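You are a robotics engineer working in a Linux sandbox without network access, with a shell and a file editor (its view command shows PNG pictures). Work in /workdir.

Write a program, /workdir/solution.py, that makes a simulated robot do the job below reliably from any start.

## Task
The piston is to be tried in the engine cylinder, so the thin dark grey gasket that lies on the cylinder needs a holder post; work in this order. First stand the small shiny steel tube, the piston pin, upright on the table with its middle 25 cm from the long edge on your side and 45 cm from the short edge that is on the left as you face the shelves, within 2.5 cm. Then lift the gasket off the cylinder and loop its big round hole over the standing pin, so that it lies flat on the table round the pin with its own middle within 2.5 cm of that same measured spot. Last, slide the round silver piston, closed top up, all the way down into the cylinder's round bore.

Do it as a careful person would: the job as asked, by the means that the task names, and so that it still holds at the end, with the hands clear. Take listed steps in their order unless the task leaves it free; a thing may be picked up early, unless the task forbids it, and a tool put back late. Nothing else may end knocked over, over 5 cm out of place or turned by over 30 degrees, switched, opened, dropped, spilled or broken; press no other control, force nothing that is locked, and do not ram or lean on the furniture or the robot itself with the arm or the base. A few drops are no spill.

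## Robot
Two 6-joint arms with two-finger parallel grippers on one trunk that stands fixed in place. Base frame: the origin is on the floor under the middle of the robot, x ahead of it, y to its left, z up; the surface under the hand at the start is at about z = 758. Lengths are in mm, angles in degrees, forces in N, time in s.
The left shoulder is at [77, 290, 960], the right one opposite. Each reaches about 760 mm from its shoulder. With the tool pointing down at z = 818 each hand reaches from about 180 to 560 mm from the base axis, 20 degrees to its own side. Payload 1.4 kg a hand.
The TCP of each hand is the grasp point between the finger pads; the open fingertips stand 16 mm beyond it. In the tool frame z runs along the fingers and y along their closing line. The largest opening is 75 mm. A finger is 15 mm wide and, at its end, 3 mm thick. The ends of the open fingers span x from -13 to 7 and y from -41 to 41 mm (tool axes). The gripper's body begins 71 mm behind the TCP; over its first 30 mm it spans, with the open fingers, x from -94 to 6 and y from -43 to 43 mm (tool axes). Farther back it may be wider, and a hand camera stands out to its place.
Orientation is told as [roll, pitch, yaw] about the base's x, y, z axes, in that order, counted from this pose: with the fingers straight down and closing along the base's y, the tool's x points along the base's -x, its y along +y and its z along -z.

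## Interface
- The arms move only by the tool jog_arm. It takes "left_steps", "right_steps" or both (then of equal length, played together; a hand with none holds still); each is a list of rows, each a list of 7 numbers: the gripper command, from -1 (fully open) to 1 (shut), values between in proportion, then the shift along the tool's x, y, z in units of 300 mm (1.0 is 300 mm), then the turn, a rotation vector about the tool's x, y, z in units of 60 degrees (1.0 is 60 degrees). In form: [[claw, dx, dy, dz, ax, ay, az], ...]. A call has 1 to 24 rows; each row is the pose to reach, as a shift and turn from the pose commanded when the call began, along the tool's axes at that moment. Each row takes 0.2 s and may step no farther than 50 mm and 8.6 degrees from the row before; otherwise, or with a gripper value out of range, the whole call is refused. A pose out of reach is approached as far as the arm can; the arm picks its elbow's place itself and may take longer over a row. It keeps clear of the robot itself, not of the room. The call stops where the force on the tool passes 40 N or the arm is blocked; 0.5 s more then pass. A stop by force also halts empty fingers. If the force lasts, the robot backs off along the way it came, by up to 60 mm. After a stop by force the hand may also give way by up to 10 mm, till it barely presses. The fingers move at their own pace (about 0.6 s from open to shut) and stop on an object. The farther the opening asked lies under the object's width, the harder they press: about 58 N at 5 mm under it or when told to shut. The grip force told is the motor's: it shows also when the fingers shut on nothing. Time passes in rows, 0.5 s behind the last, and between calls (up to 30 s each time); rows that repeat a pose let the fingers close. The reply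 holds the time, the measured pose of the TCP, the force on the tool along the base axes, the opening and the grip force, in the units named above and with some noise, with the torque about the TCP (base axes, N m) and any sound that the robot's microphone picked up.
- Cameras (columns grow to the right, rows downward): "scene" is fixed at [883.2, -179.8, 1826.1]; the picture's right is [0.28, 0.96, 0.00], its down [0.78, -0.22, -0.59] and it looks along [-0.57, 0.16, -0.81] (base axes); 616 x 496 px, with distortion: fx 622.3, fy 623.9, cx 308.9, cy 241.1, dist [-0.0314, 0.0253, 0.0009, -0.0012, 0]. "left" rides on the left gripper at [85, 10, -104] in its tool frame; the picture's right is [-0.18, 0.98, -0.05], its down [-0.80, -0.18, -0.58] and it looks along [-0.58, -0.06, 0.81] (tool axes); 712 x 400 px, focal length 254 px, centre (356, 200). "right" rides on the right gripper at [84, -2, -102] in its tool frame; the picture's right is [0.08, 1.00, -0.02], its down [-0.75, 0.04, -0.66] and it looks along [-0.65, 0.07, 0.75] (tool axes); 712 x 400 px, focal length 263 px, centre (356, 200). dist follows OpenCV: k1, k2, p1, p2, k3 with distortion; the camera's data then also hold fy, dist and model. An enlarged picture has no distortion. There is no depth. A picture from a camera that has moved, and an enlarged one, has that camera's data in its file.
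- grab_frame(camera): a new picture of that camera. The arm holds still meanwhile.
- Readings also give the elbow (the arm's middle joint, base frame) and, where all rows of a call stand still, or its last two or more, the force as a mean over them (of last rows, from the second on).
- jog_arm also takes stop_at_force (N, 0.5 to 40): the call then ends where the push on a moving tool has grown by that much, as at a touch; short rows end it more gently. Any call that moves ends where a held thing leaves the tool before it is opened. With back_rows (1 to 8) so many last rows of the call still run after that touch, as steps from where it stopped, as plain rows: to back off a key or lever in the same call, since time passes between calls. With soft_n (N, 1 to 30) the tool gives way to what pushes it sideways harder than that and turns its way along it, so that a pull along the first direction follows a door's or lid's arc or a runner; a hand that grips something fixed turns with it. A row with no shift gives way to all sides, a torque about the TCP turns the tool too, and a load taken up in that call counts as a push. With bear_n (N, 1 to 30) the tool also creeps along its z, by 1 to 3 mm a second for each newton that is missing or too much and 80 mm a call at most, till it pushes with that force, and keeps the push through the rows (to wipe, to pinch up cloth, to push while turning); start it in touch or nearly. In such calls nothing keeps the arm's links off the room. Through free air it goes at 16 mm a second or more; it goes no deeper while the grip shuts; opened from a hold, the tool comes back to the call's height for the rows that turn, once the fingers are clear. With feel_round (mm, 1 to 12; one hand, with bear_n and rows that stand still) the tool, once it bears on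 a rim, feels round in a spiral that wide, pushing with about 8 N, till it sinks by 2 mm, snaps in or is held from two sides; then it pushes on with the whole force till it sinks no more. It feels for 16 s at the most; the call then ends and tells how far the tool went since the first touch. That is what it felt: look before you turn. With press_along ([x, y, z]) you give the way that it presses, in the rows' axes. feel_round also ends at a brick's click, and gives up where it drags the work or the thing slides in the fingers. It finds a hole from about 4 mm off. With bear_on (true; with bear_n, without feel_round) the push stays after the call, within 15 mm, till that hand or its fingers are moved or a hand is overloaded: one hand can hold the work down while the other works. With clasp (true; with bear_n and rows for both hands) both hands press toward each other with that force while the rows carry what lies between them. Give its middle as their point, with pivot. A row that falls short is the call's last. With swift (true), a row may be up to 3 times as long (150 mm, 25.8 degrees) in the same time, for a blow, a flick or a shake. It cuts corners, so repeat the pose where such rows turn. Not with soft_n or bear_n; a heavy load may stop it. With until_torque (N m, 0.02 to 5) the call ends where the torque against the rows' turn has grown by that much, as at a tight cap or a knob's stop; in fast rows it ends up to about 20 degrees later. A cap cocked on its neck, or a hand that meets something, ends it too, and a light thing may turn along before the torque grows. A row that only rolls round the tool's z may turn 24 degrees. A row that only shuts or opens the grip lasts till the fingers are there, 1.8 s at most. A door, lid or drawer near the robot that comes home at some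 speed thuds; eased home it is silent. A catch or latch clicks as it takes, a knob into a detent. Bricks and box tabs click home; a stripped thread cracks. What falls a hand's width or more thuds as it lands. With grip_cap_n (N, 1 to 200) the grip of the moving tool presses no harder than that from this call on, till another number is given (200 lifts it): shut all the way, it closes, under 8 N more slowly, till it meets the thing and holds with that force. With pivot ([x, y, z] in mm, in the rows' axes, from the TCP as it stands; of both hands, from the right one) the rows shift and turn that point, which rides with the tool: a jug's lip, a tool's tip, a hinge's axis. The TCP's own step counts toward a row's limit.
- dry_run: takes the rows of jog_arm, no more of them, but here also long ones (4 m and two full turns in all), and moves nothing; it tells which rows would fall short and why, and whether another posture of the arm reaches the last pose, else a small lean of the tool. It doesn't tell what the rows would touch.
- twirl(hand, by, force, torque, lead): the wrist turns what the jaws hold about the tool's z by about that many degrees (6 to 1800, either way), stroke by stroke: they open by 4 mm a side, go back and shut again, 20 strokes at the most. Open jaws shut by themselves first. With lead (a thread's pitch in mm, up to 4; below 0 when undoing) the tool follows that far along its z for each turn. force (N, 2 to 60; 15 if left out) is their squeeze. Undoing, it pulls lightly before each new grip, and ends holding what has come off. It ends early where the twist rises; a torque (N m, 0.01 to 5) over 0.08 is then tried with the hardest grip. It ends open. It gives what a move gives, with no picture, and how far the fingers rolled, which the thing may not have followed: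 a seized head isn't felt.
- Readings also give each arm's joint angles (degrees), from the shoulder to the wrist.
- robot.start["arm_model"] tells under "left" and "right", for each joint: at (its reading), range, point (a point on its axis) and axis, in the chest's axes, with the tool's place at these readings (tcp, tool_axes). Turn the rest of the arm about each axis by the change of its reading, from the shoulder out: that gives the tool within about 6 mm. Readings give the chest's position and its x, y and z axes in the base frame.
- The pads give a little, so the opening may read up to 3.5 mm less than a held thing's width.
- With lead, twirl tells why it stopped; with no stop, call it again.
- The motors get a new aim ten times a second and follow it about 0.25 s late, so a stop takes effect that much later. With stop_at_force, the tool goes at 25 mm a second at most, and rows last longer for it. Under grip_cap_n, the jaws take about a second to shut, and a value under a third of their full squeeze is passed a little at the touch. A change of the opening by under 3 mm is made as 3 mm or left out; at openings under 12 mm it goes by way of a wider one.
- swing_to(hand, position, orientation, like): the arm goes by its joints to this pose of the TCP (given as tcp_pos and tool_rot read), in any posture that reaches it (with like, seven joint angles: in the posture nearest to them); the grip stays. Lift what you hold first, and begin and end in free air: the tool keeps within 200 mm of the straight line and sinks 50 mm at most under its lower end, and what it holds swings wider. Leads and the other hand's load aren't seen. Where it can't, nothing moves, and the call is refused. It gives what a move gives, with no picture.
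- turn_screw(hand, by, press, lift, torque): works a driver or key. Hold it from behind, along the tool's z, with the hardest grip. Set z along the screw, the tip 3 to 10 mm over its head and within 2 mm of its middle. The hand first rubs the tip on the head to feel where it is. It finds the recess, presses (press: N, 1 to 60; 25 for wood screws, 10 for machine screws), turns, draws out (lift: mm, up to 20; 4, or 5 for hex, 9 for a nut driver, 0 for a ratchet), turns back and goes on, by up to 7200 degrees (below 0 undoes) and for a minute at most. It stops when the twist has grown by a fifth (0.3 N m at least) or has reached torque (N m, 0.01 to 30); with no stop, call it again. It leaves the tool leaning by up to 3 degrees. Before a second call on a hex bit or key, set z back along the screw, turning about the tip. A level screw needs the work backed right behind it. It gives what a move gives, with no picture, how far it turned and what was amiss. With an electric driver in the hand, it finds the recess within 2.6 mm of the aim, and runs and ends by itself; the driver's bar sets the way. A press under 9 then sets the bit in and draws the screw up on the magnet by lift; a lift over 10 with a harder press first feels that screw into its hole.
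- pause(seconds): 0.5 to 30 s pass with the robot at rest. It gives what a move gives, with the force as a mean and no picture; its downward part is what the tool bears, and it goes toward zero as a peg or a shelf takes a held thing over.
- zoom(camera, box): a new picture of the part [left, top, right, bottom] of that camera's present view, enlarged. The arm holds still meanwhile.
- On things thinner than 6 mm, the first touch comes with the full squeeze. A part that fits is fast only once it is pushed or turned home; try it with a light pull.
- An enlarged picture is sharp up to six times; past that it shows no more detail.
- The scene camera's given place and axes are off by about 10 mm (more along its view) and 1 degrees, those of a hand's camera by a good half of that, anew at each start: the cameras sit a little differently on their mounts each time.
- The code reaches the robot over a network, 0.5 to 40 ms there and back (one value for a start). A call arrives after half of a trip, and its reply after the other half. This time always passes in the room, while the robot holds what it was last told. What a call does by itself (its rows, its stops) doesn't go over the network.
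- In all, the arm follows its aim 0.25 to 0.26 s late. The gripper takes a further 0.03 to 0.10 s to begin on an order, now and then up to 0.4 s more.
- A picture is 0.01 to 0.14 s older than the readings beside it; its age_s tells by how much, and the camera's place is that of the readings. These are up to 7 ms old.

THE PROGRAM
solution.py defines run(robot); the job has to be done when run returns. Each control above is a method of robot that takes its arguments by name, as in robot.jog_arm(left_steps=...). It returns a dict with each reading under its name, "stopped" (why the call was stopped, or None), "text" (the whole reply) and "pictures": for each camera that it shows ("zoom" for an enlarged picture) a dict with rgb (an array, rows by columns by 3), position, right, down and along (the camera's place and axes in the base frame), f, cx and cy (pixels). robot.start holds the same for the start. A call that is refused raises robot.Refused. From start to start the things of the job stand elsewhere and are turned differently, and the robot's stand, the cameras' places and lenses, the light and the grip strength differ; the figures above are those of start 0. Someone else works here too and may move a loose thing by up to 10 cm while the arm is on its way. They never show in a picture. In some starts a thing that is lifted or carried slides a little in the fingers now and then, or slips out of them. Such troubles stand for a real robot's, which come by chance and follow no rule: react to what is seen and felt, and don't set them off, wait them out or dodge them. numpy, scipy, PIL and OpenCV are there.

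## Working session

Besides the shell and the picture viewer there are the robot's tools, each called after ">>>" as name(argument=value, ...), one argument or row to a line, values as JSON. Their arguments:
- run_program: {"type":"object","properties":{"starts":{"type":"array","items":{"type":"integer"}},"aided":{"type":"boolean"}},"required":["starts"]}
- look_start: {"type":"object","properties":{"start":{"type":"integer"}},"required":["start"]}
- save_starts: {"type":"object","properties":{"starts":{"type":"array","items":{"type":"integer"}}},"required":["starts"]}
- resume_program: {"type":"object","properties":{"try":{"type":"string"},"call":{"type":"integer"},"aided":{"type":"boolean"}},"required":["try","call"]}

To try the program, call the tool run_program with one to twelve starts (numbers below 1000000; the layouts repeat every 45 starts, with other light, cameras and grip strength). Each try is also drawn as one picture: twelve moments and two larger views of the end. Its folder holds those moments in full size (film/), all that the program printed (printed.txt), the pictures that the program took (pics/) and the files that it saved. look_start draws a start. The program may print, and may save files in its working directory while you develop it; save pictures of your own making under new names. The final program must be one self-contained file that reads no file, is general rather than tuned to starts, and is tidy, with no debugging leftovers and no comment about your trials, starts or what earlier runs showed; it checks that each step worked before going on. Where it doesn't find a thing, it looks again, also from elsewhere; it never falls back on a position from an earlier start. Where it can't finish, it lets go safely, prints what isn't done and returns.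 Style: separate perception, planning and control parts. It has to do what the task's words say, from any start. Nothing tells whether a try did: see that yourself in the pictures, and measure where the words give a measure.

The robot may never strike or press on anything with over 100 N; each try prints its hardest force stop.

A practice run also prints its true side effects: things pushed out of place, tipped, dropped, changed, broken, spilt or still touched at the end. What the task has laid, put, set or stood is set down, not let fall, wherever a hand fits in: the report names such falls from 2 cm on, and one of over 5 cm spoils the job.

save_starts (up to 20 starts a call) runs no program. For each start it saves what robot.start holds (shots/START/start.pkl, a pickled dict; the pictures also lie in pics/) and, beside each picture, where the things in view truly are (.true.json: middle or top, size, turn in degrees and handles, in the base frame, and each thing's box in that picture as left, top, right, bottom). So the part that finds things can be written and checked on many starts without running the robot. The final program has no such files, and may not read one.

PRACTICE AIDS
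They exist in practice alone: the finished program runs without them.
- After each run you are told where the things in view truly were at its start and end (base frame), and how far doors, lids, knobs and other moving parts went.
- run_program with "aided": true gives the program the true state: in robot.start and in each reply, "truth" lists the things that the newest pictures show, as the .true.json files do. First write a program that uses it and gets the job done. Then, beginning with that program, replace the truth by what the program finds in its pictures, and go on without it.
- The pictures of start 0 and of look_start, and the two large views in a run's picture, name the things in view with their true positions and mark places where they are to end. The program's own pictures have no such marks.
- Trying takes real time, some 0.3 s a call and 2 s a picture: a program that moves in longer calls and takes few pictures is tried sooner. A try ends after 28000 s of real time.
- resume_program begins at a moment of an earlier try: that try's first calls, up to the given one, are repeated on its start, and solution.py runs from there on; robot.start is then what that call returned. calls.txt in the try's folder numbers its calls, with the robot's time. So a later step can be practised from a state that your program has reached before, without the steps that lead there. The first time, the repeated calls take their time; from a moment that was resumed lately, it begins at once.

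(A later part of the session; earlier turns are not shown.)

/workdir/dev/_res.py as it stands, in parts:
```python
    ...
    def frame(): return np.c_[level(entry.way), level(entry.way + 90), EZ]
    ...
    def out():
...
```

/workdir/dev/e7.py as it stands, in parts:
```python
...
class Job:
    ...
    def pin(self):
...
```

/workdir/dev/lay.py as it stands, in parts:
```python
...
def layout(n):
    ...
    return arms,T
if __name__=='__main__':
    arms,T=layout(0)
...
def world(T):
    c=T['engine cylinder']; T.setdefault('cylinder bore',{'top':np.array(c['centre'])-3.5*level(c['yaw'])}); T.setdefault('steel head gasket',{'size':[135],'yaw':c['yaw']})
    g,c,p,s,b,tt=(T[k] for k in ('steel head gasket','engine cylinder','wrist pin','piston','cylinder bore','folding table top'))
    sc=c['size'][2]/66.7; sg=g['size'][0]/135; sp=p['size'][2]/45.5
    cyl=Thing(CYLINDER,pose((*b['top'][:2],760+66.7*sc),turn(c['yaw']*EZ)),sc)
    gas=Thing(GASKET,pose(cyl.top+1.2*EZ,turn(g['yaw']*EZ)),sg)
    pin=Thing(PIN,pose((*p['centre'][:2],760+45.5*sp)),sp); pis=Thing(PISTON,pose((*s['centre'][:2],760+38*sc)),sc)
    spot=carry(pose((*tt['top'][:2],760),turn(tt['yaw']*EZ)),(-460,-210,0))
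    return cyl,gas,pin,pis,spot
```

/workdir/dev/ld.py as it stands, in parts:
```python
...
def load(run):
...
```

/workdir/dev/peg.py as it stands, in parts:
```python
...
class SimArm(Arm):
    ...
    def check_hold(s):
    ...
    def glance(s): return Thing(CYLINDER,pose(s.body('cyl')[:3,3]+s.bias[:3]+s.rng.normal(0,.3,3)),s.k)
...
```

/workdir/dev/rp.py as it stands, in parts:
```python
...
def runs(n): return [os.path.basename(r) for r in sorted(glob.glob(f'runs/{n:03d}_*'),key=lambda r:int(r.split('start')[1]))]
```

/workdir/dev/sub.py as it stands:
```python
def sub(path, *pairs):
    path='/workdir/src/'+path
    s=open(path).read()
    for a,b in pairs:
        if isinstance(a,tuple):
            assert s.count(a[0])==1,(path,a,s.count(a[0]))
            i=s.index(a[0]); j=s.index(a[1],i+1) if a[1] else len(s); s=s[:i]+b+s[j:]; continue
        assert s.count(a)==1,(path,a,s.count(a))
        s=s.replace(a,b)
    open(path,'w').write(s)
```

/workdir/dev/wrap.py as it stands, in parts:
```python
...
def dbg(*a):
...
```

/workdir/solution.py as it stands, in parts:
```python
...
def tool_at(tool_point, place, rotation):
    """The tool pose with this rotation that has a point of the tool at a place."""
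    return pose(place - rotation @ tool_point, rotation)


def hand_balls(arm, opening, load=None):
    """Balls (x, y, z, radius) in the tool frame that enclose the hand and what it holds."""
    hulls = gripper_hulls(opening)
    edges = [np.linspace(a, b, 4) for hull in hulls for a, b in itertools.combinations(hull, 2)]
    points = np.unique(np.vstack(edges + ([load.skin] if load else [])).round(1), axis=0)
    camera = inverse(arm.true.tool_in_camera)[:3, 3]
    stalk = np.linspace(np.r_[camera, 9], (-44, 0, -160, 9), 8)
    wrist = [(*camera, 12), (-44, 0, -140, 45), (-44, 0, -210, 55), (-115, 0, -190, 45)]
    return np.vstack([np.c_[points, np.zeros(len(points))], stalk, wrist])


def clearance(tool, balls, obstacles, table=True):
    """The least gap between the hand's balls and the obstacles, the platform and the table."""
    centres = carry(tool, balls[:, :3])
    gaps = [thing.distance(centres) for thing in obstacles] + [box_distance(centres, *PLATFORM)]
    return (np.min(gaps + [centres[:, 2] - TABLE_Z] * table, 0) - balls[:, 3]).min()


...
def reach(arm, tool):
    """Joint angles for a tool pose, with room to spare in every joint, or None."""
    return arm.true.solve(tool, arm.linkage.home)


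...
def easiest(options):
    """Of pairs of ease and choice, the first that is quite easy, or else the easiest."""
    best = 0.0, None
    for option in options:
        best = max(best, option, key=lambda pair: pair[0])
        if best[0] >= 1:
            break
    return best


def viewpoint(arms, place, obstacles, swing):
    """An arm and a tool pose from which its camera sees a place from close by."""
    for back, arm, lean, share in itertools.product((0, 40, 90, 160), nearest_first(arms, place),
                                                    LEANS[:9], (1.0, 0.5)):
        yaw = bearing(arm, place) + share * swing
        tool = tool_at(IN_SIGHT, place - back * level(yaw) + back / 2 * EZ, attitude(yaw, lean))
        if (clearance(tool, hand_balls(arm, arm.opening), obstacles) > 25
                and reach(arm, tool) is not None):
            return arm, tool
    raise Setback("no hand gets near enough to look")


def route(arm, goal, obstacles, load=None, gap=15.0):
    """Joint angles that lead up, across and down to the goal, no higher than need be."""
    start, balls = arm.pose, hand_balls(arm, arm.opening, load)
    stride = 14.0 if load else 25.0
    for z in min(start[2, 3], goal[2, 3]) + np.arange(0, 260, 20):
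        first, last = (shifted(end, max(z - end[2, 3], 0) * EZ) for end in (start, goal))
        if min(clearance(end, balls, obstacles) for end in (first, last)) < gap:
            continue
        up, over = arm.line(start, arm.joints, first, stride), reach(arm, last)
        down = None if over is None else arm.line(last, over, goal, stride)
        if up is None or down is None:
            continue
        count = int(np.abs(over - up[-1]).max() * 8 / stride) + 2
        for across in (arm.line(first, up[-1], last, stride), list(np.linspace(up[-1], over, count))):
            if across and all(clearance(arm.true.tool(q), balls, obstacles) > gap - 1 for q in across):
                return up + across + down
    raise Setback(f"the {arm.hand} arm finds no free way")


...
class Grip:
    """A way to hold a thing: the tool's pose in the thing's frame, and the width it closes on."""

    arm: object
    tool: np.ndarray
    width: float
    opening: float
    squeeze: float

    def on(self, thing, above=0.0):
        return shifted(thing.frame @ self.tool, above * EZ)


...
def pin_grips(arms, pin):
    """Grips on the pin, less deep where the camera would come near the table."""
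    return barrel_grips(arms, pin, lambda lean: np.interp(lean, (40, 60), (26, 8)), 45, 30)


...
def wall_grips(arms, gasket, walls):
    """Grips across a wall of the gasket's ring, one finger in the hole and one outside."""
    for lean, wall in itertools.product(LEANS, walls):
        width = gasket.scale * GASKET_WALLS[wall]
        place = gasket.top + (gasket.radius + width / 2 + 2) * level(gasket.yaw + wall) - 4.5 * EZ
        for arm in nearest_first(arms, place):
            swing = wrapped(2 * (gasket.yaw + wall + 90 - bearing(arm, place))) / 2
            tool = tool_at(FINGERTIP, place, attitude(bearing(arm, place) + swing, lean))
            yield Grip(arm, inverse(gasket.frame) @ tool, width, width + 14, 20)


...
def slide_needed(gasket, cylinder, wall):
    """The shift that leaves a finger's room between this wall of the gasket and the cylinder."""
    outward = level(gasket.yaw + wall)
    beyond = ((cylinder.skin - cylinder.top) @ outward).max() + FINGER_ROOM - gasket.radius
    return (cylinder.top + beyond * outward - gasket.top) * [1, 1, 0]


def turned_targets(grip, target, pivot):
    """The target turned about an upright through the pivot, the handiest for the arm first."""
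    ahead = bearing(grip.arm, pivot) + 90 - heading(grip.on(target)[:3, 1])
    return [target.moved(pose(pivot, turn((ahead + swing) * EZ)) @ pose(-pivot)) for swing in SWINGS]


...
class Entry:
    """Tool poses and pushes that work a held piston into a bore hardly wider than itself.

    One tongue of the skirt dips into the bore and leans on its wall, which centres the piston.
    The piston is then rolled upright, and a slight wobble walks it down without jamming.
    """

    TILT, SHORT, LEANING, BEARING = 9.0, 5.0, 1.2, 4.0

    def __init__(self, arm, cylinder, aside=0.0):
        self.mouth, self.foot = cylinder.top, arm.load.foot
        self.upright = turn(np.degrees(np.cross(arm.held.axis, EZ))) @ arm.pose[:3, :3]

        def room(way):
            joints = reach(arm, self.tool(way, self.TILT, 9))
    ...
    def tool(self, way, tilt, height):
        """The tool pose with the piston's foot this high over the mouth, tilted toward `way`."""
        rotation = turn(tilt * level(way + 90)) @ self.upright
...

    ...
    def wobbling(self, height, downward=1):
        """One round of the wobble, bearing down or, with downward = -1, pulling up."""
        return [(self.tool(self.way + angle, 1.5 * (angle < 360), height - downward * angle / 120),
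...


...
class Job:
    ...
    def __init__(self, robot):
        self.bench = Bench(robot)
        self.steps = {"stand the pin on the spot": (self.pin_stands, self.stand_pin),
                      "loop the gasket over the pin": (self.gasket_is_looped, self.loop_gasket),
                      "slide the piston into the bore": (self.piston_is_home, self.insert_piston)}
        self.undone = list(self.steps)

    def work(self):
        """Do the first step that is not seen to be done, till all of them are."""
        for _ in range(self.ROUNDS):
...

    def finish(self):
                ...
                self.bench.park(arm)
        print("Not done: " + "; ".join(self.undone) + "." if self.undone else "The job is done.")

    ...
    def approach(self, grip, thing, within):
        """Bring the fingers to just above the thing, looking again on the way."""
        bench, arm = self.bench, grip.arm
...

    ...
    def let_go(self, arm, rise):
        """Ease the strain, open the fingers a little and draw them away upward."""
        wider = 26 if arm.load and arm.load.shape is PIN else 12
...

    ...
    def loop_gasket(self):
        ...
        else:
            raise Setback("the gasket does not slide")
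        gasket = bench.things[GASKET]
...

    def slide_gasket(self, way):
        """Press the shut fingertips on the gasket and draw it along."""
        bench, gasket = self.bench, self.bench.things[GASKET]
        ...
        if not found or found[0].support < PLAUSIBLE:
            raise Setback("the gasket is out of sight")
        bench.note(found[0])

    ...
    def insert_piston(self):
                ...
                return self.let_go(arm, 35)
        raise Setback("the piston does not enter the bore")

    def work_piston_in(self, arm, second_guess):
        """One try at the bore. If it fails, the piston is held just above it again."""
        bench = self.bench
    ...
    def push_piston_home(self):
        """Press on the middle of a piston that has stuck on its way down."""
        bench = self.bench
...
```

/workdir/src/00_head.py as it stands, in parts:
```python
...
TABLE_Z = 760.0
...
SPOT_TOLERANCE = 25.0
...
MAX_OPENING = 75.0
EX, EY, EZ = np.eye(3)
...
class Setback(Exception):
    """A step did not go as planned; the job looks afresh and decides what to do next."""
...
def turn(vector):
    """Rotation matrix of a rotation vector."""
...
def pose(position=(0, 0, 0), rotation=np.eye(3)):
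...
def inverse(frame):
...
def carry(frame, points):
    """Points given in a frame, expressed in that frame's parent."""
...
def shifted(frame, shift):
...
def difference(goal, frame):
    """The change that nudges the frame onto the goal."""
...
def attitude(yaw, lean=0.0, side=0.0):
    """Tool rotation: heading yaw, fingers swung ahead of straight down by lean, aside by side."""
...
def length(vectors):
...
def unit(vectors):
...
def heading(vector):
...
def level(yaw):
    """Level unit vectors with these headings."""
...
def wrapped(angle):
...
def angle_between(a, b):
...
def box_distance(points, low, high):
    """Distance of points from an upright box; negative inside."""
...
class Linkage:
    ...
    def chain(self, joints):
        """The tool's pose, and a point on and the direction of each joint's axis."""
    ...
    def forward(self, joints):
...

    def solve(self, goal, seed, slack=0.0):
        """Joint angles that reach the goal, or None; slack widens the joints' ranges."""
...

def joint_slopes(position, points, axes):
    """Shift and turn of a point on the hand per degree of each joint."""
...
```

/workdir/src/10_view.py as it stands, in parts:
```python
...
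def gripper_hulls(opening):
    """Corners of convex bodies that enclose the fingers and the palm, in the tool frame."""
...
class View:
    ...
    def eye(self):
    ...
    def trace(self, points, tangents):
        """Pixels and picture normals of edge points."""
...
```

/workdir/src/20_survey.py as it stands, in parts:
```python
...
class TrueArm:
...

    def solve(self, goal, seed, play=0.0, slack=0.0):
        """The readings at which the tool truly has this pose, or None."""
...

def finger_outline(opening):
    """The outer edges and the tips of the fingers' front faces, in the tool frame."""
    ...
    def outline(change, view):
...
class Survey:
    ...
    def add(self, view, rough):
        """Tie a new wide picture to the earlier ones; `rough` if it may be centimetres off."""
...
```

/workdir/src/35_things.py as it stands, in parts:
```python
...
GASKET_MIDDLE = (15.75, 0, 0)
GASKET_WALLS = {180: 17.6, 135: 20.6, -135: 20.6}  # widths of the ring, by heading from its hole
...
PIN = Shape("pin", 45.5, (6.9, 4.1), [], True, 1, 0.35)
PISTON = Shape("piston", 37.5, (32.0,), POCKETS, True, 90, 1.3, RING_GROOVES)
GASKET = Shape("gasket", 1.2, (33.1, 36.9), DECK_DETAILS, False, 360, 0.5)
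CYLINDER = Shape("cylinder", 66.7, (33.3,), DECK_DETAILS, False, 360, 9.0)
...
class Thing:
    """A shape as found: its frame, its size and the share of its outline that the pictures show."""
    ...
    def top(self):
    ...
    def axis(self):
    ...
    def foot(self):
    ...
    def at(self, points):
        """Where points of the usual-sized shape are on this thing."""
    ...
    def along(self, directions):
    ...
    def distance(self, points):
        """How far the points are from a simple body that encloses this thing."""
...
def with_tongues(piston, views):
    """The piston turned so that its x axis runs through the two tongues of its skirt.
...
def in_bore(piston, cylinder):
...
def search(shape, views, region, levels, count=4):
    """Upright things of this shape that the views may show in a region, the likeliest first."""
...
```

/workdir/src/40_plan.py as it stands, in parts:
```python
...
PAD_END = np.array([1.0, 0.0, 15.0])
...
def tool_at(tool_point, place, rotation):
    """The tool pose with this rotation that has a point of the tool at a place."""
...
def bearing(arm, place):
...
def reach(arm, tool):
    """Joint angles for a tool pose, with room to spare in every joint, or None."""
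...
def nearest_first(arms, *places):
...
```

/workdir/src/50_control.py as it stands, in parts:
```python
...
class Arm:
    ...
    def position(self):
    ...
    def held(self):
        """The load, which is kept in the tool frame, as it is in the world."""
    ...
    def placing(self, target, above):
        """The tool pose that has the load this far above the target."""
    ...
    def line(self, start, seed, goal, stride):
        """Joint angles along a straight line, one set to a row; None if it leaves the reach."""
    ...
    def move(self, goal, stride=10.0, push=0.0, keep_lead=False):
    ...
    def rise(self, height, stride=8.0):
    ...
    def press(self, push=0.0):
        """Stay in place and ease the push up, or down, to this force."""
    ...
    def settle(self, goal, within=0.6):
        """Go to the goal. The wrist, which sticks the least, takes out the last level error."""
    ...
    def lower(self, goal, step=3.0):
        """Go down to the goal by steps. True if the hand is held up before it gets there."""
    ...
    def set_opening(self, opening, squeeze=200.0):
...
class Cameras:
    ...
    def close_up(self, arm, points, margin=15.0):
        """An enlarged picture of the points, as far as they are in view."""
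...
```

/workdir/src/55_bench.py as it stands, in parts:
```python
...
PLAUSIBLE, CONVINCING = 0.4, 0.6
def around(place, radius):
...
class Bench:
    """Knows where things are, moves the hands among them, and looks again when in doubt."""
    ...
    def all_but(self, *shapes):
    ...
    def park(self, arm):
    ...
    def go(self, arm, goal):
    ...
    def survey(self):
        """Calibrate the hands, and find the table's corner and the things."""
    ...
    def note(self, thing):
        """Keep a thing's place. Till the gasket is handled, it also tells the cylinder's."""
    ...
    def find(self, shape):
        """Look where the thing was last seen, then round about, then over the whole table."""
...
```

```bash
cd /workdir && cp -r src src_old4 && cat > dev/t.py <<'E'
exec(open('/workdir/dev/sub.py').read())
sub('00_head.py',(('    def solve(self, goal, seed, slack=0.0):','def joint_slopes'),'''    def solve(self, goal, seed, forward=None, slack=0.0, stray=0.2):
        """Joint angles at which `forward` gives the goal, or None.

        Slack widens the joints' ranges; the tool's rotation may stray from the goal's that far.
        """
        low, high, lever = self.low - slack, self.high + slack, np.r_[1.0, 1.0, 1.0, 0.4, 0.4, 0.4]
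        joints = np.clip(seed, low, high)
        for _ in range(25):
            tool, points, axes = self.chain(joints)
            error = difference(goal, forward(joints) if forward else tool)
            slope, free = joint_slopes(tool[:3, 3], points, axes) * lever[:, None], np.ones(6)
            for _ in range(2):
                slope = slope * free
                step = np.linalg.solve(slope.T @ slope + 1e-4 * np.eye(6), slope.T @ (error * lever))
                free = np.where(step > 0, joints < high, joints > low)
            step *= 25.0 / max(np.abs(step).max(), 25.0)
            before, joints = joints, np.clip(joints + step, low, high)
            if np.abs(joints - before).max() < 0.01:
                break
        return joints if length(error[:3]) < 1.0 and length(error[3:]) < stray else None

    def room(self, joints):
        """How far the nearest joint is from the end of its range."""
        return min((joints - self.low).min(), (self.high - joints).min())


'''))
sub('20_survey.py',(('    def solve(self, goal, seed, play=0.0, slack=0.0):','def finger_outline'),'''    def solve(self, goal, seed, play=0.0, **leeway):
        """The readings at which the tool truly has this pose, or None."""
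        return self.linkage.solve(goal, seed, lambda joints: self.tool(joints, play), **leeway)


'''))
E
python3 dev/t.py; cat > dev/t.py <<'E'
exec(open('/workdir/dev/lay.py').read().replace("__name__=='__main__'","0"))
for n in list(range(21))+list(range(22,30)):
    arms,T=layout(n); cyl,gas,pin,pis,spot=world(T); out=[]; t=time.time(); c=0
    for name,place in (('pin',pin.top-8*EZ),('pis',pis.top-22*EZ),('bore',cyl.top+25*EZ),('slide',gas.top+47*level(gas.yaw+45)),('spot',spot)):
        arm=nearest_first(arms,place)[0]; ok=[]
        for lean in range(-20,66,5):
            q=reach(arm,tool_at(PAD_END,place,attitude(bearing(arm,place),lean))); c+=1
            if q is not None: ok.append(lean)
        out.append(f'{name} {arm.hand[0]}{length((place-arm.linkage.points[0])[:2]):.0f} {ok[0] if ok else None}..{ok[-1] if ok else None}'+('' if not ok or len(ok)==(ok[-1]-ok[0])/5+1 else '!'))
    if n%3==2: print(n,*out,f'{(time.time()-t)/c*1000:.0f}ms')
E
python3 dev/t.py
```

```text
2 pin l542 15..65 pis l329 -20..60 bore r526 15..65 slide r539 15..65 spot l352 -20..60 5ms
5 pin l631 35..65 pis r405 -15..65 bore r589 30..65 slide r610 35..65 spot l402 -15..65 6msTraceback (most recent call last):
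  File "/workdir/dev/t.py", line 3, in <module>
    arms,T=layout(n); cyl,gas,pin,pis,spot=world(T); out=[]; t=time.time(); c=0
                                           ~~~~~^^^
  File "<string>", line 16, in world
  File "<string>", line 16, in <genexpr>
KeyError: 'folding table top'
```

```bash
cd /workdir && sed -i "s/    g,c,p,s,b,tt=/    T.setdefault('folding table top',{'top':[660,-280,760],'yaw':-90})\n    g,c,p,s,b,tt=/" dev/lay.py; sed -i 's/if n%3==2:/if n in (8,29) or "!" in str(out) or int(out[3].split()[1][1:])>620:/' dev/t.py; python3 dev/t.py
```

```text
8 pin l619 35..65 pis r470 0..65 bore r615 35..65 slide r637 40..65 spot l423 -10..65 6ms
29 pin l722 60..65 pis r435 -10..65 bore r555 20..65 slide r579 25..65 spot l462 -5..65 6ms
```

```bash
cd /workdir && cat >> dev/rp.py <<'E'
un = lambda t: t and Thing(dict(pin=PIN, piston=PISTON, gasket=GASKET, cylinder=CYLINDER)[t[0]], *t[1:])
def state(run,call):
    S=pickle.load(open(f'runs/{run}/states.pkl','rb')); s=pickle.loads(S[min(call,max(S))]); s['T']={t[0]:un(t) for t in s['things']}; return s
E
cat > dev/t.py <<'E'
exec(open('/workdir/dev/rp.py').read())
for run in runs(29):
    L=pickle.load(open(f'runs/{run}/log.pkl','rb')); T={}
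    for x in L[:60]:
        for t in x[2].get('truth',[]): T.setdefault(t['name'],t)
    c=next(c for c in range(25,60) if state(run,c)['T']); s=state(run,c)['T']; k=T['engine cylinder']['size'][0]/154.4
    print(run,'pis %.3f gas %.3f pin %.3f/%.3f deckz %.1f'%(s['piston'].scale/k, s['gasket'].scale/(T['steel head gasket']['size'][0]/133), s['pin'].scale/(T['wrist pin']['size'][2]/45.5), s['pin'].scale/(T['wrist pin']['size'][1]/13.8), s['cylinder'].top[2]-760-66.8*k))
E
python3 dev/t.py
```

```text
029_start1 pis 1.010 gas 0.988 pin 1.000/1.018 deckz -0.3
029_start2 pis 1.011 gas 0.997 pin 1.018/1.045 deckz 0.4
029_start3 pis 1.004 gas 0.988 pin 0.977/0.974 deckz -0.3
029_start4 pis 1.007 gas 1.001 pin 0.970/1.064 deckz -1.1
029_start5 pis 1.004 gas 0.987 pin 1.019/1.031 deckz -0.4
029_start6 pis 1.006 gas 0.985 pin 1.022/0.972 deckz -0.0
029_start7 pis 1.008 gas 0.998 pin 1.041/0.969 deckz -0.3
029_start8 pis 1.007 gas 0.992 pin 1.006/0.959 deckz -0.8
029_start9 pis 0.999 gas 0.993 pin 0.959/1.051 deckz -0.5
029_start10 pis 1.005 gas 0.998 pin 0.976/1.047 deckz -0.3
029_start17 pis 0.998 gas 0.996 pin 0.994/1.044 deckz -1.2
029_start29 pis 1.006 gas 0.992 pin 1.010/1.013 deckz -0.9
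```

```bash
cd /workdir && cat > src/40_plan.py <<'E'
# ======================================================================================
# Planning
# ======================================================================================

PLATFORM = (-150, -440, 0), (145, 440, TABLE_Z + 85)
PAD_END = np.array([1.0, 0.0, 15.0])
FINGERTIP = np.array([5.0, 0.0, 16.0])
FINGER_ROOM = 20.0
IN_SIGHT = np.array([20.0, 0.0, 100.0])
LEANS = (0, 10, 20, 25, 30, 35, 38, 40, 45, 50, 53, 56, 58, 60, 62)
SWINGS = (0, 20, -20, 40, -40, 60, -60, 85, -85, 105, -105)
STANCES = sorted(itertools.product(LEANS, SWINGS), key=lambda pair: pair[0] + abs(pair[1]))
EASY_ELBOW = 50.0


def tool_at(tool_point, place, rotation):
    """The tool pose with this rotation that has a point of the tool at a place."""
    return pose(place - rotation @ tool_point, rotation)


def way_out(tool):
    """The most upward direction in which open fingers slide off what is between them."""
    return unit(EZ - tool[2, 1] * tool[:3, 1])


def fingertips(tool, opening=0.0):
    return carry(tool, np.vstack(gripper_hulls(opening)[:2]))


def hand_balls(arm, opening, load=None):
    """Balls (x, y, z, radius) in the tool frame that enclose the hand and what it holds."""
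    pairs = np.array([pair for hull in gripper_hulls(opening)
                      for pair in itertools.combinations(hull, 2)])
    points = np.unique(np.vstack(np.linspace(pairs[:, 0], pairs[:, 1], 4)).round(1), axis=0)
    points = np.vstack([points, load.skin]) if load else points
    camera = inverse(arm.true.tool_in_camera)[:3, 3]
    stalk = np.linspace(np.r_[camera, 9], (-44, 0, -160, 9), 8)
    wrist = [(*camera, 12), (-44, 0, -140, 45), (-44, 0, -210, 55), (-115, 0, -190, 45)]
    return np.vstack([np.c_[points, np.zeros(len(points))], stalk, wrist])


def clearance(tool, balls, obstacles, table=True):
    """The least gap between the hand's balls and the obstacles, the platform and the table."""
    centres = carry(tool, balls[:, :3])
    gaps = [thing.distance(centres) for thing in obstacles] + [box_distance(centres, *PLATFORM)]
    return (np.min(gaps + [centres[:, 2] - TABLE_Z] * table, 0) - balls[:, 3]).min()


def stands_free(thing, obstacles):
    return all(other.distance(thing.skin).min() > 5 for other in obstacles)


def bearing(arm, place):
    return heading(place - arm.linkage.points[0])


def reach(arm, tool):
    """Joint angles for a tool pose, with room to spare in every joint, or None."""
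    return arm.true.solve(tool, arm.linkage.home)


def nearest_first(arms, place):
    return sorted(arms, key=lambda arm: length((place - arm.linkage.points[0])[:2]))


def ease(arm, tool, balls, obstacles, rise):
    """From 0 (impossible) to 1, how much room the hand and its joints have as it comes down.

    The fingertips may touch the table, the cylinder and the gasket, but nothing that topples.
    """
    toppling = [thing for thing in obstacles if thing.shape.barrel]
    if clearance(tool, balls, toppling, table=False) < 7 or clearance(tool, balls, obstacles) < -1:
        return 0.0
    room = min(1.0, (clearance(tool, balls[balls[:, 2] < -20], obstacles) + 7) / 17)
    for back in (rise, 0):
        joints = reach(arm, shifted(tool, back * way_out(tool))) if room > 0.4 else None
        if joints is None:
            return 0.0
        room = min(room, joints[2] / EASY_ELBOW, 0.5 + arm.linkage.room(joints) / 16)
    return room


def easiest(options):
    """Of pairs of ease and choice, the first that is quite easy, or else the easiest."""
    best = 0.0, None
    for option in options:
        best = max(best, option, key=lambda pair: pair[0])
        if best[0] >= 1:
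            break
    return best


def viewpoint(arms, place, obstacles, swing):
    """An arm and a tool pose from which its camera sees a place from close by."""
    for back, arm, lean, share in itertools.product((0, 40, 90, 160), nearest_first(arms, place),
                                                    range(0, 51, 10), (1.0, 0.5)):
        yaw = bearing(arm, place) + share * swing
        tool = tool_at(IN_SIGHT, place - back * level(yaw) + back / 2 * EZ, attitude(yaw, lean))
        if (clearance(tool, hand_balls(arm, arm.opening), obstacles) > 25
                and reach(arm, tool) is not None):
            return arm, tool
    raise Setback("no hand gets near enough to look")


def route(arm, goal, obstacles, gap=15.0, stride=22.0):
    """Joint angles that lead up, across and down to the goal, no higher than need be."""
    start, balls, joints = arm.pose, hand_balls(arm, arm.opening, arm.load), reach(arm, goal)
    if joints is None:
        raise Setback(f"the {arm.hand} arm cannot reach there")
    for z in min(start[2, 3], goal[2, 3]) + np.arange(0, 260, 20):
        first, last = (shifted(end, max(z - end[2, 3], 0) * EZ) for end in (start, goal))
        if min(clearance(end, balls, obstacles) for end in (first, last)) < gap:
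            continue
        up = arm.line(start, arm.joints, first, stride, stray=25)
        down = arm.line(goal, joints, last, stride, stray=25)
        if up and down:
            count = int(np.abs(down[-1] - up[-1]).max() * 8 / stride) + 2
            for across in (arm.line(first, up[-1], last, stride, stray=25),
                           list(np.linspace(up[-1], down[-1], count))):
                if across and all(clearance(arm.true.tool(passing), balls, obstacles) > gap - 1
                                  for passing in across):
                    return up + across + down[-2::-1] + [joints]
    raise Setback(f"the {arm.hand} arm finds no free way")


@dataclass
class Grip:
    """A way to hold a thing: the tool's pose in the thing's frame, and the width it closes on."""

    arm: object
    tool: np.ndarray
    width: float = 0.0
    opening: float = 0.0
    squeeze: float = 200.0

    def on(self, thing, back=0.0):
        tool = thing.frame @ self.tool
        return shifted(tool, back * way_out(tool))


def stances(arms, thing):
    """Arms, leans and tool rotations with the closing line square to the thing's axis."""
    arms, way = nearest_first(arms, thing.top), heading(thing.axis)
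    if thing.level:
        for (lean, swing), arm in itertools.product(STANCES, arms):
            yield arm, lean, attitude(bearing(arm, thing.top) + swing, lean)
    else:
        for swing, lean, about, arm in itertools.product(SWINGS[:9], (15, 0, 30, -15, 45, -30, -45, 60, -60),
                                                         (0, 180), arms):
            yield arm, lean, turn(thing.tilt * level(way + 90)) @ attitude(way + about + swing, lean)


def pin_grips(arms, pin):
    """Grips on the pin, less deep where the camera would come near the table."""
    for arm, lean, rotation in stances(arms, pin):
        tool = tool_at(PAD_END, pin.top - np.interp(lean, (40, 60), (26, 8)) * pin.axis, rotation)
        yield Grip(arm, inverse(pin.frame) @ tool, 2 * pin.radius, 45, 30)


def piston_grips(arms, piston):
    """Grips on the piston's upper end, deep if there is room, since it then swivels less."""
    upper = piston.flipped if piston.upside_down else piston
    for depth in (21, 12):
        for arm, lean, rotation in stances(arms, upper):
            tool = tool_at(PAD_END, upper.top - (depth - abs(lean) / 20) * upper.axis, rotation)
            yield Grip(arm, inverse(piston.frame) @ tool, 2 * piston.radius, MAX_OPENING)


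def gasket_grips(arms, gasket, walls=GASKET_WALLS):
    """Grips across a wall of the gasket's ring, one finger in the hole and one outside.

    On the table only the very ends of the fingers hold it, so they have to stand square.
    """
    depth, leans = (gasket.height, [0]) if gasket.on_table else (8.0, LEANS + (-15, -30, -45))
    for lean, wall, side, arm in itertools.product(leans, walls, (90, -90), arms):
        width = gasket.scale * GASKET_WALLS[wall]
        place = (gasket.radius + width / 2 + 1) * level(wall) - depth * EZ
        yield Grip(arm, tool_at(FINGERTIP, place, attitude(wall + side, lean)), width, width + 14, 25)


def grips_on(arms, thing):
    return {PIN: pin_grips, PISTON: piston_grips, GASKET: gasket_grips}[thing.shape](arms, thing)


def touches(arms, thing, places):
    """Poses of the shut fingertips on a thing, upright enough for the rubber pads to touch."""
    for place in places:
        for arm, lean, rotation in stances(arms, thing):
            if lean <= 40:
                yield Grip(arm, inverse(thing.frame) @ tool_at(FINGERTIP, place, rotation))


def sliding_touches(arms, gasket, way, over):
    """Touches on the gasket's ring for sliding it this way, those that stay over a place first."""
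    places = gasket.at(42 * level(np.array([0, 25, -25, 75, -75, 105, -105, 160, -160])))
    return touches(arms, gasket, sorted(places, key=lambda p: length([p - over, p + way - over]).max())[:3])


def overhang(gasket, cylinder, wall):
    """The shift that leaves a finger's room between this wall of the gasket and the cylinder."""
    outward = level(gasket.yaw + wall)
    beyond = ((cylinder.skin - cylinder.top) @ outward).max() + FINGER_ROOM - gasket.radius
    return (cylinder.top + beyond * outward - gasket.top) * [1, 1, 0]


def resting(grip, thing, place):
    """The thing at a place on the table: upright, or on its side if it is now upside down."""
    if not thing.upside_down:
        return replace(thing, frame=pose(place + thing.height * EZ))
    _, closing, pointing = grip.on(thing)[:3, :3].T
    roll = min(turn(90 * closing), turn(-90 * closing), key=lambda rotation: rotation[2] @ pointing)
    return replace(thing, frame=tool_at(-thing.height / 2 * EZ, place + thing.radius * EZ,
                                        roll @ thing.frame[:3, :3]))


def turned(grip, target, pivot):
    """The target turned about an upright through the pivot, the handiest for the arm first."""
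    ahead = bearing(grip.arm, pivot) + 90 - heading(grip.on(target)[:3, 1])
    return [target.moved(pose(pivot, turn((ahead + swing) * EZ)) @ pose(-pivot)) for swing in SWINGS]


def on_table_at(places, obstacles, offset=0.0):
    """A source of targets for transfers: the thing `offset` from a place, turned any free way."""
    def targets(grip, thing):
        return (target for place in places
                for target in turned(grip, resting(grip, thing, place + offset * EX), place)
                if stands_free(target, obstacles))

    return targets


def transfers(thing, grips, targets, obstacles, rise=45.0):
    """For each grip that can take the thing: its ease, and the thing, the grip and the best target."""
    for grip in grips:
        balls = hand_balls(grip.arm, grip.opening)

        def putting(target):
            sunk = max(TABLE_Z - fingertips(grip.on(target))[:, 2].min(), 0)
            return ease(grip.arm, grip.on(target, sunk), balls, obstacles, rise - sunk), target

        taking = ease(grip.arm, grip.on(thing), balls, obstacles, 45.0)
        if taking:
            room, target = easiest(map(putting, targets(grip, thing)))
            yield min(taking, room), (thing, grip, target)


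def best_transfer(name, options):
    room, choice = easiest(options)
    if not room:
        raise Setback(f"no arm can move the {name}")
    dbg('PLAN', name, choice[1].arm.hand, 'room', room, 'lean', np.degrees(np.arctan2(-choice[1].tool[2, 0], -choice[1].tool[2, 2])), 'swing', *(wrapped(heading(choice[1].on(t)[:3, 1]) - 90 - bearing(choice[1].arm, t.top)) for t in choice[::2]))  #DBG
    return choice


class Entry:
    """Tool poses and pushes that work a held piston into a bore hardly wider than itself.

    The piston is tilted so that one tongue of its skirt dips into the bore while the other rests
    on the deck. The first leans on the bore's wall, which centres the piston, and twisting to and
    fro keeps it from sticking. It is then rolled upright, and a slight wobble walks it down.
    """

    TILT, SHORT, TWIST = 7.0, 4.5, 4.0
    LEANING, RESTING, BEARING = 1.2, 1.5, 4.0

    def __init__(self, arm, cylinder, aside=0.0):
        self.arm, self.mouth = arm, cylinder.top

        def room(way):
            joints = reach(arm, self.tool(9, way, self.TILT))
            return -1 if joints is None else arm.linkage.room(joints)

        self.way = max(arm.held.yaw + aside + np.array([0, 180]), key=room)

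    @property
    def depth(self):
        return self.mouth[2] - self.arm.held.foot[2]

    @property
    def finger_room(self):
        return fingertips(self.arm.pose)[:, 2].min() - self.mouth[2]

    @property
    def tilt(self):
        return np.degrees(self.arm.held.axis @ level(self.way))

    def resting_depth(self, tilt):
        """How deep the foot's middle is when the corners of the raised tongue are on the deck."""
        return self.arm.load.radius * np.cos(np.radians(TONGUE_HALF_ANGLE)) * np.radians(tilt)

    def tool(self, height, way=0.0, tilt=0.0, twist=0.0):
        """The tool pose with the piston's foot this high over the mouth, tilted toward `way`."""
        upright = turn(np.degrees(np.cross(self.arm.held.axis, EZ))) @ self.arm.pose[:3, :3]
        rotation = turn(tilt * level(way + 90)) @ turn(twist * EZ) @ upright
        return tool_at(self.arm.load.foot, self.mouth + height * EZ, rotation)

    def hovering(self, height):
        return shifted(self.tool(height, self.way, self.TILT), -self.SHORT * level(self.way))

    def dipping(self):
        low = -self.resting_depth(self.TILT)
        return ([(self.hovering(height), 0 * EZ) for height in np.linspace(7, low, 6)]
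                + [(self.hovering(low - 1), -self.RESTING * EZ)] * 2)

    def take_touch(self):
        """Correct the mouth's height by where the dipped piston has come to rest."""
        self.mouth = self.mouth + np.clip(self.resting_depth(self.TILT) - self.depth, -4, 4) * EZ

    def rolling(self, final_tilt):
        """Lean on the wall and twist, while the tilt goes from what it is to the final one."""
        push = self.LEANING * level(self.way) - self.RESTING * EZ
        twists = self.TWIST * np.sin(np.radians(45 * np.arange(17)))
        return [(self.tool(-max(self.resting_depth(tilt), 1), self.way, tilt, twist), push)
                for tilt, twist in zip(np.linspace(self.tilt, final_tilt, 17), twists)]

    def wobbling(self, width, downward=1):
        """One round of the wobble, bearing down or, with downward = -1, pulling up."""
        return [(self.tool(-self.depth - downward * angle / 100, self.way + angle, width * (angle < 360)),
                 0.4 * level(self.way + angle) - max(downward, 0) * self.BEARING * EZ)
                for angle in range(0, 361, 20)]


E
cat > src/60_job.py <<'E'
# ======================================================================================
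# The job
# ======================================================================================

class Handler:
    """Picks things up, puts them down and slides them, checking each move by sight and touch."""

    def __init__(self, bench):
        self.bench = bench
        self.refuge = None
        self.pinches = 0

    def approach(self, grip, thing, within):
        """Bring the fingers to just above the thing, looking again on the way."""
        bench, arm, outward = self.bench, grip.arm, way_out(grip.on(thing))
        near = thing.skin if thing.shape.barrel else carry(thing.frame, [grip.tool[:3, 3] * [1, 1, 0]])
        depth = (near @ outward).max() - (fingertips(grip.on(thing)) @ outward).min()
        arm.set_opening(grip.opening)
        bench.go(arm, grip.on(thing, depth + 20))
        thing = bench.glance(arm, thing)
        arm.settle(grip.on(thing, depth + 5), within)
        bench.handled.add(thing.shape)
        return thing

    def pick_up(self, thing, grip, refuge):
        """Take the thing; should anything go wrong, it will be put down at the refuge."""
        arm, name, self.refuge = grip.arm, thing.shape.name, refuge
        thing = self.approach(grip, thing, np.clip((grip.opening - grip.width) / 8, 0.5, 1.5))
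        if thing.shape is GASKET and thing.on_table:
            self.pinches += 1
            roll = turn((-1, 0, 1)[self.pinches % 3] * EX)
            arm.move(grip.on(thing, -3) @ pose(rotation=roll), 3.0)
            arm.press(-5 * EZ)
        else:
            arm.move(grip.on(thing), 6.0)
            if arm.miss(grip.on(thing))[2] < -1.5:
                arm.lower(grip.on(thing))
            if arm.miss(grip.on(thing))[2] < -4.5:
                raise Setback(f"the fingers do not get round the {name}")
        arm.set_opening(0, grip.squeeze)
        if abs(arm.opening - grip.width + 1) > 4.5:
            raise Setback(f"the fingers have not closed on the {name}")
        aside = carry(inverse(arm.pose) @ grip.on(thing), PAD_END)[1]
        arm.load = thing.moved(pose(-aside * EY) @ inverse(arm.pose))
        arm.rise(20, 4.0)
        self.bench.check_hold(arm)

    def put_down(self, arm, target):
        """Carry the load over the target and lower it till it rests there."""
        clear = 18 + PIN.height * 1.1 * (target.shape is GASKET)
        self.bench.go(arm, arm.placing(target, clear))
        self.bench.check_hold(arm)
        lowest = min(fingertips(arm.placing(target, 0))[:, 2].min() - TABLE_Z, 0)
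        arm.settle(arm.placing(target, 7 - lowest), 2.0)
        arm.lower(arm.placing(target, -10), 2.5)
        self.let_go(arm, max(clear, 50))
        self.bench.note(target)

    def transfer(self, name, options):
        thing, grip, target = best_transfer(name, options)
        self.pick_up(thing, grip, target)
        self.put_down(grip.arm, target)

    def set_aside(self, thing):
        """Put a thing on a free part of the table, righting it on the way."""
        bench, others = self.bench, self.bench.all_but(thing.shape)
        targets = on_table_at(bench.free_places(thing), others)
        if thing.shape is GASKET:
            self.transfer_gasket(targets)
        else:
            self.transfer(thing.shape.name, transfers(thing, grips_on(bench.arms, thing), targets, others))

    def let_go(self, arm, rise):
        """Ease the strain, open the fingers a little and draw them away upward."""
        wider = 26 if arm.load and arm.load.shape is PIN else 12
        if arm.load:
            self.bench.note(arm.held)
        arm.load = None
        arm.press(0.0)
        arm.set_opening(arm.opening + wider)
        arm.rise(rise)

    def free_hands(self):
        """Put down what is still held, and bring the fingers clear."""
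        for arm in self.bench.arms:
            with contextlib.suppress(Setback):
                if arm.holds:
                    self.put_down(arm, self.refuge)
            with contextlib.suppress(Setback):
                if arm.holds:
                    arm.lower(shifted(arm.pose, (TABLE_Z - 5 - arm.held.bottom) * EZ))
            if arm.load and not arm.holds:
                self.bench.note(arm.held.moved(pose((TABLE_Z - arm.held.bottom) * EZ)))
                arm.load = None
            with contextlib.suppress(Setback):
                if arm.load or arm.position[2] < TABLE_Z + 160:
                    self.let_go(arm, 50)

    def transfer_gasket(self, targets):
        """Slide the gasket to where the fingers can take it, if need be, and carry it to a target."""
        bench = self.bench
        gasket, cylinder, walls = bench.things[GASKET], bench.things[CYLINDER], GASKET_WALLS

        def options(walls, way=np.zeros(3)):
            slid = bench.things[GASKET].moved(pose(way))
            return transfers(slid, gasket_grips(bench.arms, slid, walls), targets,
                             bench.all_but(GASKET), 70)

        def merit(walls, way):
            room, choice = easiest(options(walls, way))
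            return room and 300 + 50 * room - angle_between(choice[1].tool[:3, 2], -EZ) - length(way)

        if gasket.level and not gasket.on_table:
            wall = max((180, 135, -135), key=lambda wall: merit([wall], overhang(gasket, cylinder, wall)))
            walls = [wall]
            for slides in itertools.count():
                way = overhang(bench.things[GASKET], bench.things[CYLINDER], wall)
                dbg('SLIDE', wall, way)  #DBG
                if way @ level(bench.things[GASKET].yaw + wall) < 6:
                    break
                if slides == 3:
                    raise Setback("the gasket does not slide")
                self.slide_gasket(way, cylinder.at(GASKET_MIDDLE))
        elif gasket.on_table and not easiest(options(walls))[0]:
            ways = [span * level(yaw) for span in (40, 80, 130) for yaw in range(0, 360, 30)]
            ways = [way for way in ways if all(stands_free(gasket.moved(pose(part)), bench.all_but(GASKET))
                                               for part in np.linspace(way / 4, way, 4))]
            way = max(ways, key=lambda way: merit(walls, way) or -way[0], default=-40 * EX)
            self.slide_gasket(way, gasket.top + 3 * way)
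        self.transfer("gasket", options(walls))

    def slide_gasket(self, way, over):
        """Press the shut fingertips on the gasket and draw it along."""
        bench, gasket = self.bench, self.bench.things[GASKET]
        options = transfers(gasket, sliding_touches(bench.arms, gasket, way, over),
                            lambda *_: [gasket.moved(pose(way))], bench.all_but(GASKET), 25)
        touch = best_transfer("gasket", options)[1]
        arm = touch.arm
        gasket = self.approach(touch, gasket, 2.0)
        arm.move(touch.on(gasket, -4), 3.0)
        start = arm.pose
        arm.press(-6 * EZ)
        push, goal = -6 * EZ, shifted(arm.pose, 1.1 * way)
        for _ in range(6):
            arm.move(goal, 3.0, push, stray=5)
            miss = arm.miss(goal) * [1, 1, 0]
            if length(miss) < 3 or arm.miss(goal)[2] > 6:
                break
            push = push + 0.13 * miss
        moved = -arm.miss(start) * [1, 1, 0]
        arm.press(-3 * EZ)
        arm.press(0.0)
        arm.move(shifted(start, moved + 25 * EZ), stray=10)
        view = bench.cameras.close_up(arm, bench.note(gasket.moved(pose(0.9 * moved))).skin)
        found = search(GASKET, [view], around(gasket.top + moved / 2, 60 + length(way) / 2),
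                       [(gasket.top[2], [gasket.scale])])
        dbg('SLID', [(t.top - gasket.top, t.support) for t in found[:1]])  #DBG
        if not found or found[0].support < PLAUSIBLE:
            raise Setback("the gasket is out of sight")
        bench.note(found[0])

    def work_piston_in(self, arm, aside):
        """One try at the bore. If it fails, the piston is held just above it again."""
        bench = self.bench
        arm.settle(Entry(arm, bench.things[CYLINDER]).tool(11), 2.5)
        view = bench.check_hold(arm)
        arm.load = with_tongues(arm.held, [view]).moved(inverse(arm.pose))
        entry = Entry(arm, bench.glance(arm, bench.things[CYLINDER]), aside)
        say = lambda t: dbg('ENTRY', t, (arm.held.foot - entry.mouth) @ turn(entry.way * EZ), entry.tilt, wrapped(entry.way))  #DBG
        arm.settle(entry.hovering(9), 1.5)
        arm.trace(entry.dipping())
        say('dip')  #DBG
        entry.take_touch()
        arm.trace(entry.rolling(entry.TILT - 2))
        say('lean')  #DBG
        for _ in range(3):
            arm.trace(entry.rolling(-1))
            bench.check_hold(arm)
            say('roll')  #DBG
            if entry.depth > 3.5 or entry.tilt < 0.5:
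                break
        stalls = 0
        while entry.depth > 1.5 and entry.finger_room > 3 and stalls < 3:
            before = entry.depth
            arm.trace(entry.wobbling(1.5 + stalls / 2))
            if entry.depth < before + 1:
                stalls += 1
                bench.check_hold(arm)
            say('wobble')  #DBG
        arm.press(0.0)
        if entry.depth > PAST_TONGUES:
            return True
        for _ in range(3):
            if entry.depth > 1.5:
                arm.trace(entry.wobbling(1.5, downward=-1))
        arm.move(entry.tool(11), 4.0, stray=10)
        return False

    def push_piston_home(self, piston):
        """Press on the middle of a piston that has stuck on its way down."""
        bench = self.bench
        below_deck = bench.things[CYLINDER].top[2] - piston.top[2]
        piston = piston.levelled
        sunk = piston.moved(pose(min(below_deck - 8, -5) * EZ))
        options = transfers(piston, touches(bench.arms, piston, [piston.top]), lambda *_: [sunk],
                            bench.all_but(PISTON, CYLINDER))
        touch = best_transfer("piston", options)[1]
        arm, above = touch.arm, touch.on(piston, max(below_deck, 0) + 20)
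        arm.set_opening(0)
        bench.go(arm, above)
        arm.settle(touch.on(piston, 5), 1.5)
        for force in (4, 8, 16):
            if not arm.lower(touch.on(sunk)):
                break
            arm.press(-force * EZ)
            arm.press(0.0)
        arm.move(above, 6.0, stray=10)


class Job:
    """The three steps, each with its check."""

    ROUNDS, REPEATS = 24, 5

    def __init__(self, robot):
        self.bench = Bench(robot)
        self.handler = Handler(self.bench)
        self.steps = {"stand the pin on the spot": (self.pin_stands, self.stand_pin),
                      "loop the gasket over the pin": (self.gasket_is_looped, self.loop_gasket),
                      "slide the piston into the bore": (self.piston_is_home, self.insert_piston)}
        self.undone = list(self.steps)
        self.gasket_laid = False

    def work(self):
        """Do the first step that is not seen to be done, till all of them are."""
        setbacks = []
        for _ in range(self.ROUNDS):
            try:
                if self.bench.corner is None:
                    self.bench.survey()
                self.undone = list(self.steps)
                while self.undone and self.steps[self.undone[0]][0]():
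                    self.undone.pop(0)
                dbg('UNDONE', self.undone[:1])  #DBG
                if not self.undone:
                    return
                self.steps[self.undone[0]][1]()
            except Setback as setback:
                print(f"Setback: {setback}.")
                dbg('SETBACK', setback)  #DBG
                self.handler.free_hands()
                setbacks.append(str(setback))
                if setbacks.count(str(setback)) == self.REPEATS:
                    return

    def finish(self):
        self.handler.free_hands()
        for arm in sorted(self.bench.arms, key=lambda arm: -arm.position[2]):
            with contextlib.suppress(Setback):
                self.bench.park(arm)
        print("Not done: " + "; ".join(self.undone) + "." if self.undone else "The job is done.")

    def off_spot(self, place):
        return length((place - self.bench.spot)[:2])

    def pin_stands(self):
        pin = self.bench.find(PIN)
        return pin and pin.on_table and self.off_spot(pin.top) < 0.55 * SPOT_TOLERANCE

    def stand_pin(self):
        bench, self.gasket_laid = self.bench, False
        for shape in (GASKET, PISTON):
            thing = bench.find(shape) if shape in bench.handled else bench.things.get(shape)
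            if thing and thing.bottom < TABLE_Z + 30 and thing.distance(bench.spot) < 55:
                return self.handler.set_aside(thing)
        pin, others = bench.seen(PIN), bench.all_but(PIN)
        targets = on_table_at([bench.spot], others)
        options = (transfers(end_up, pin_grips(bench.arms, end_up), targets, others)
                   for end_up in (pin, pin.flipped) if not end_up.upside_down)
        return self.handler.transfer("pin", itertools.chain(*options))

    def gasket_is_looped(self):
        gasket, pin = self.bench.find(GASKET), self.bench.seen(PIN)
        return (gasket and self.gasket_laid and gasket.on_table
                and length((gasket.top - pin.top)[:2]) < gasket.radius
                and self.off_spot(gasket.at(GASKET_MIDDLE)) < 0.7 * SPOT_TOLERANCE)

    def loop_gasket(self):
        """The pin ends between the middle of the gasket's hole and the middle of its outline."""
        pin = self.bench.seen(PIN)
        self.bench.seen(GASKET)
        self.gasket_laid = False
        self.handler.transfer_gasket(on_table_at([np.r_[pin.top[:2], TABLE_Z]], self.bench.all_but(GASKET),
                                                 offset=-0.7 * GASKET_MIDDLE[0]))
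        self.gasket_laid = True

    def piston_is_home(self):
        piston, cylinder = self.bench.find(PISTON), self.bench.things[CYLINDER]
        return piston and in_bore(piston, cylinder) and piston.foot[2] < cylinder.foot[2] + 5

    def insert_piston(self):
        bench, handler = self.bench, self.handler
        piston, cylinder = bench.seen(PISTON), bench.things[CYLINDER]
        if in_bore(piston, cylinder) and piston.foot[2] < cylinder.top[2] - PAST_TONGUES:
            return handler.push_piston_home(piston)
        if not piston.on_table:
            return handler.set_aside(piston)
        bench.find(CYLINDER)
        mouth = bench.seen(CYLINDER).top
        target = replace(piston, frame=pose(mouth + (piston.height - 8) * EZ))
        options = transfers(piston, piston_grips(bench.arms, piston),
                            lambda grip, _: turned(grip, target, mouth), bench.all_but(PISTON), 26)
        _, grip, target = best_transfer("piston", options)
        handler.pick_up(piston, grip, refuge=piston)
        bench.go(grip.arm, grip.arm.placing(target, 26))
        for aside in (0, 0, 0, 90):
            if handler.work_piston_in(grip.arm, aside):
                return handler.let_go(grip.arm, 40)
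            if angle_between(grip.arm.load.axis, grip.tool[2, :3]) > 6:
                break
        raise Setback("the piston does not enter the bore")


def run(robot):
    job = Job(robot)
    try:
        job.work()
    finally:
        job.finish()
E
```

```text
(no output)
```

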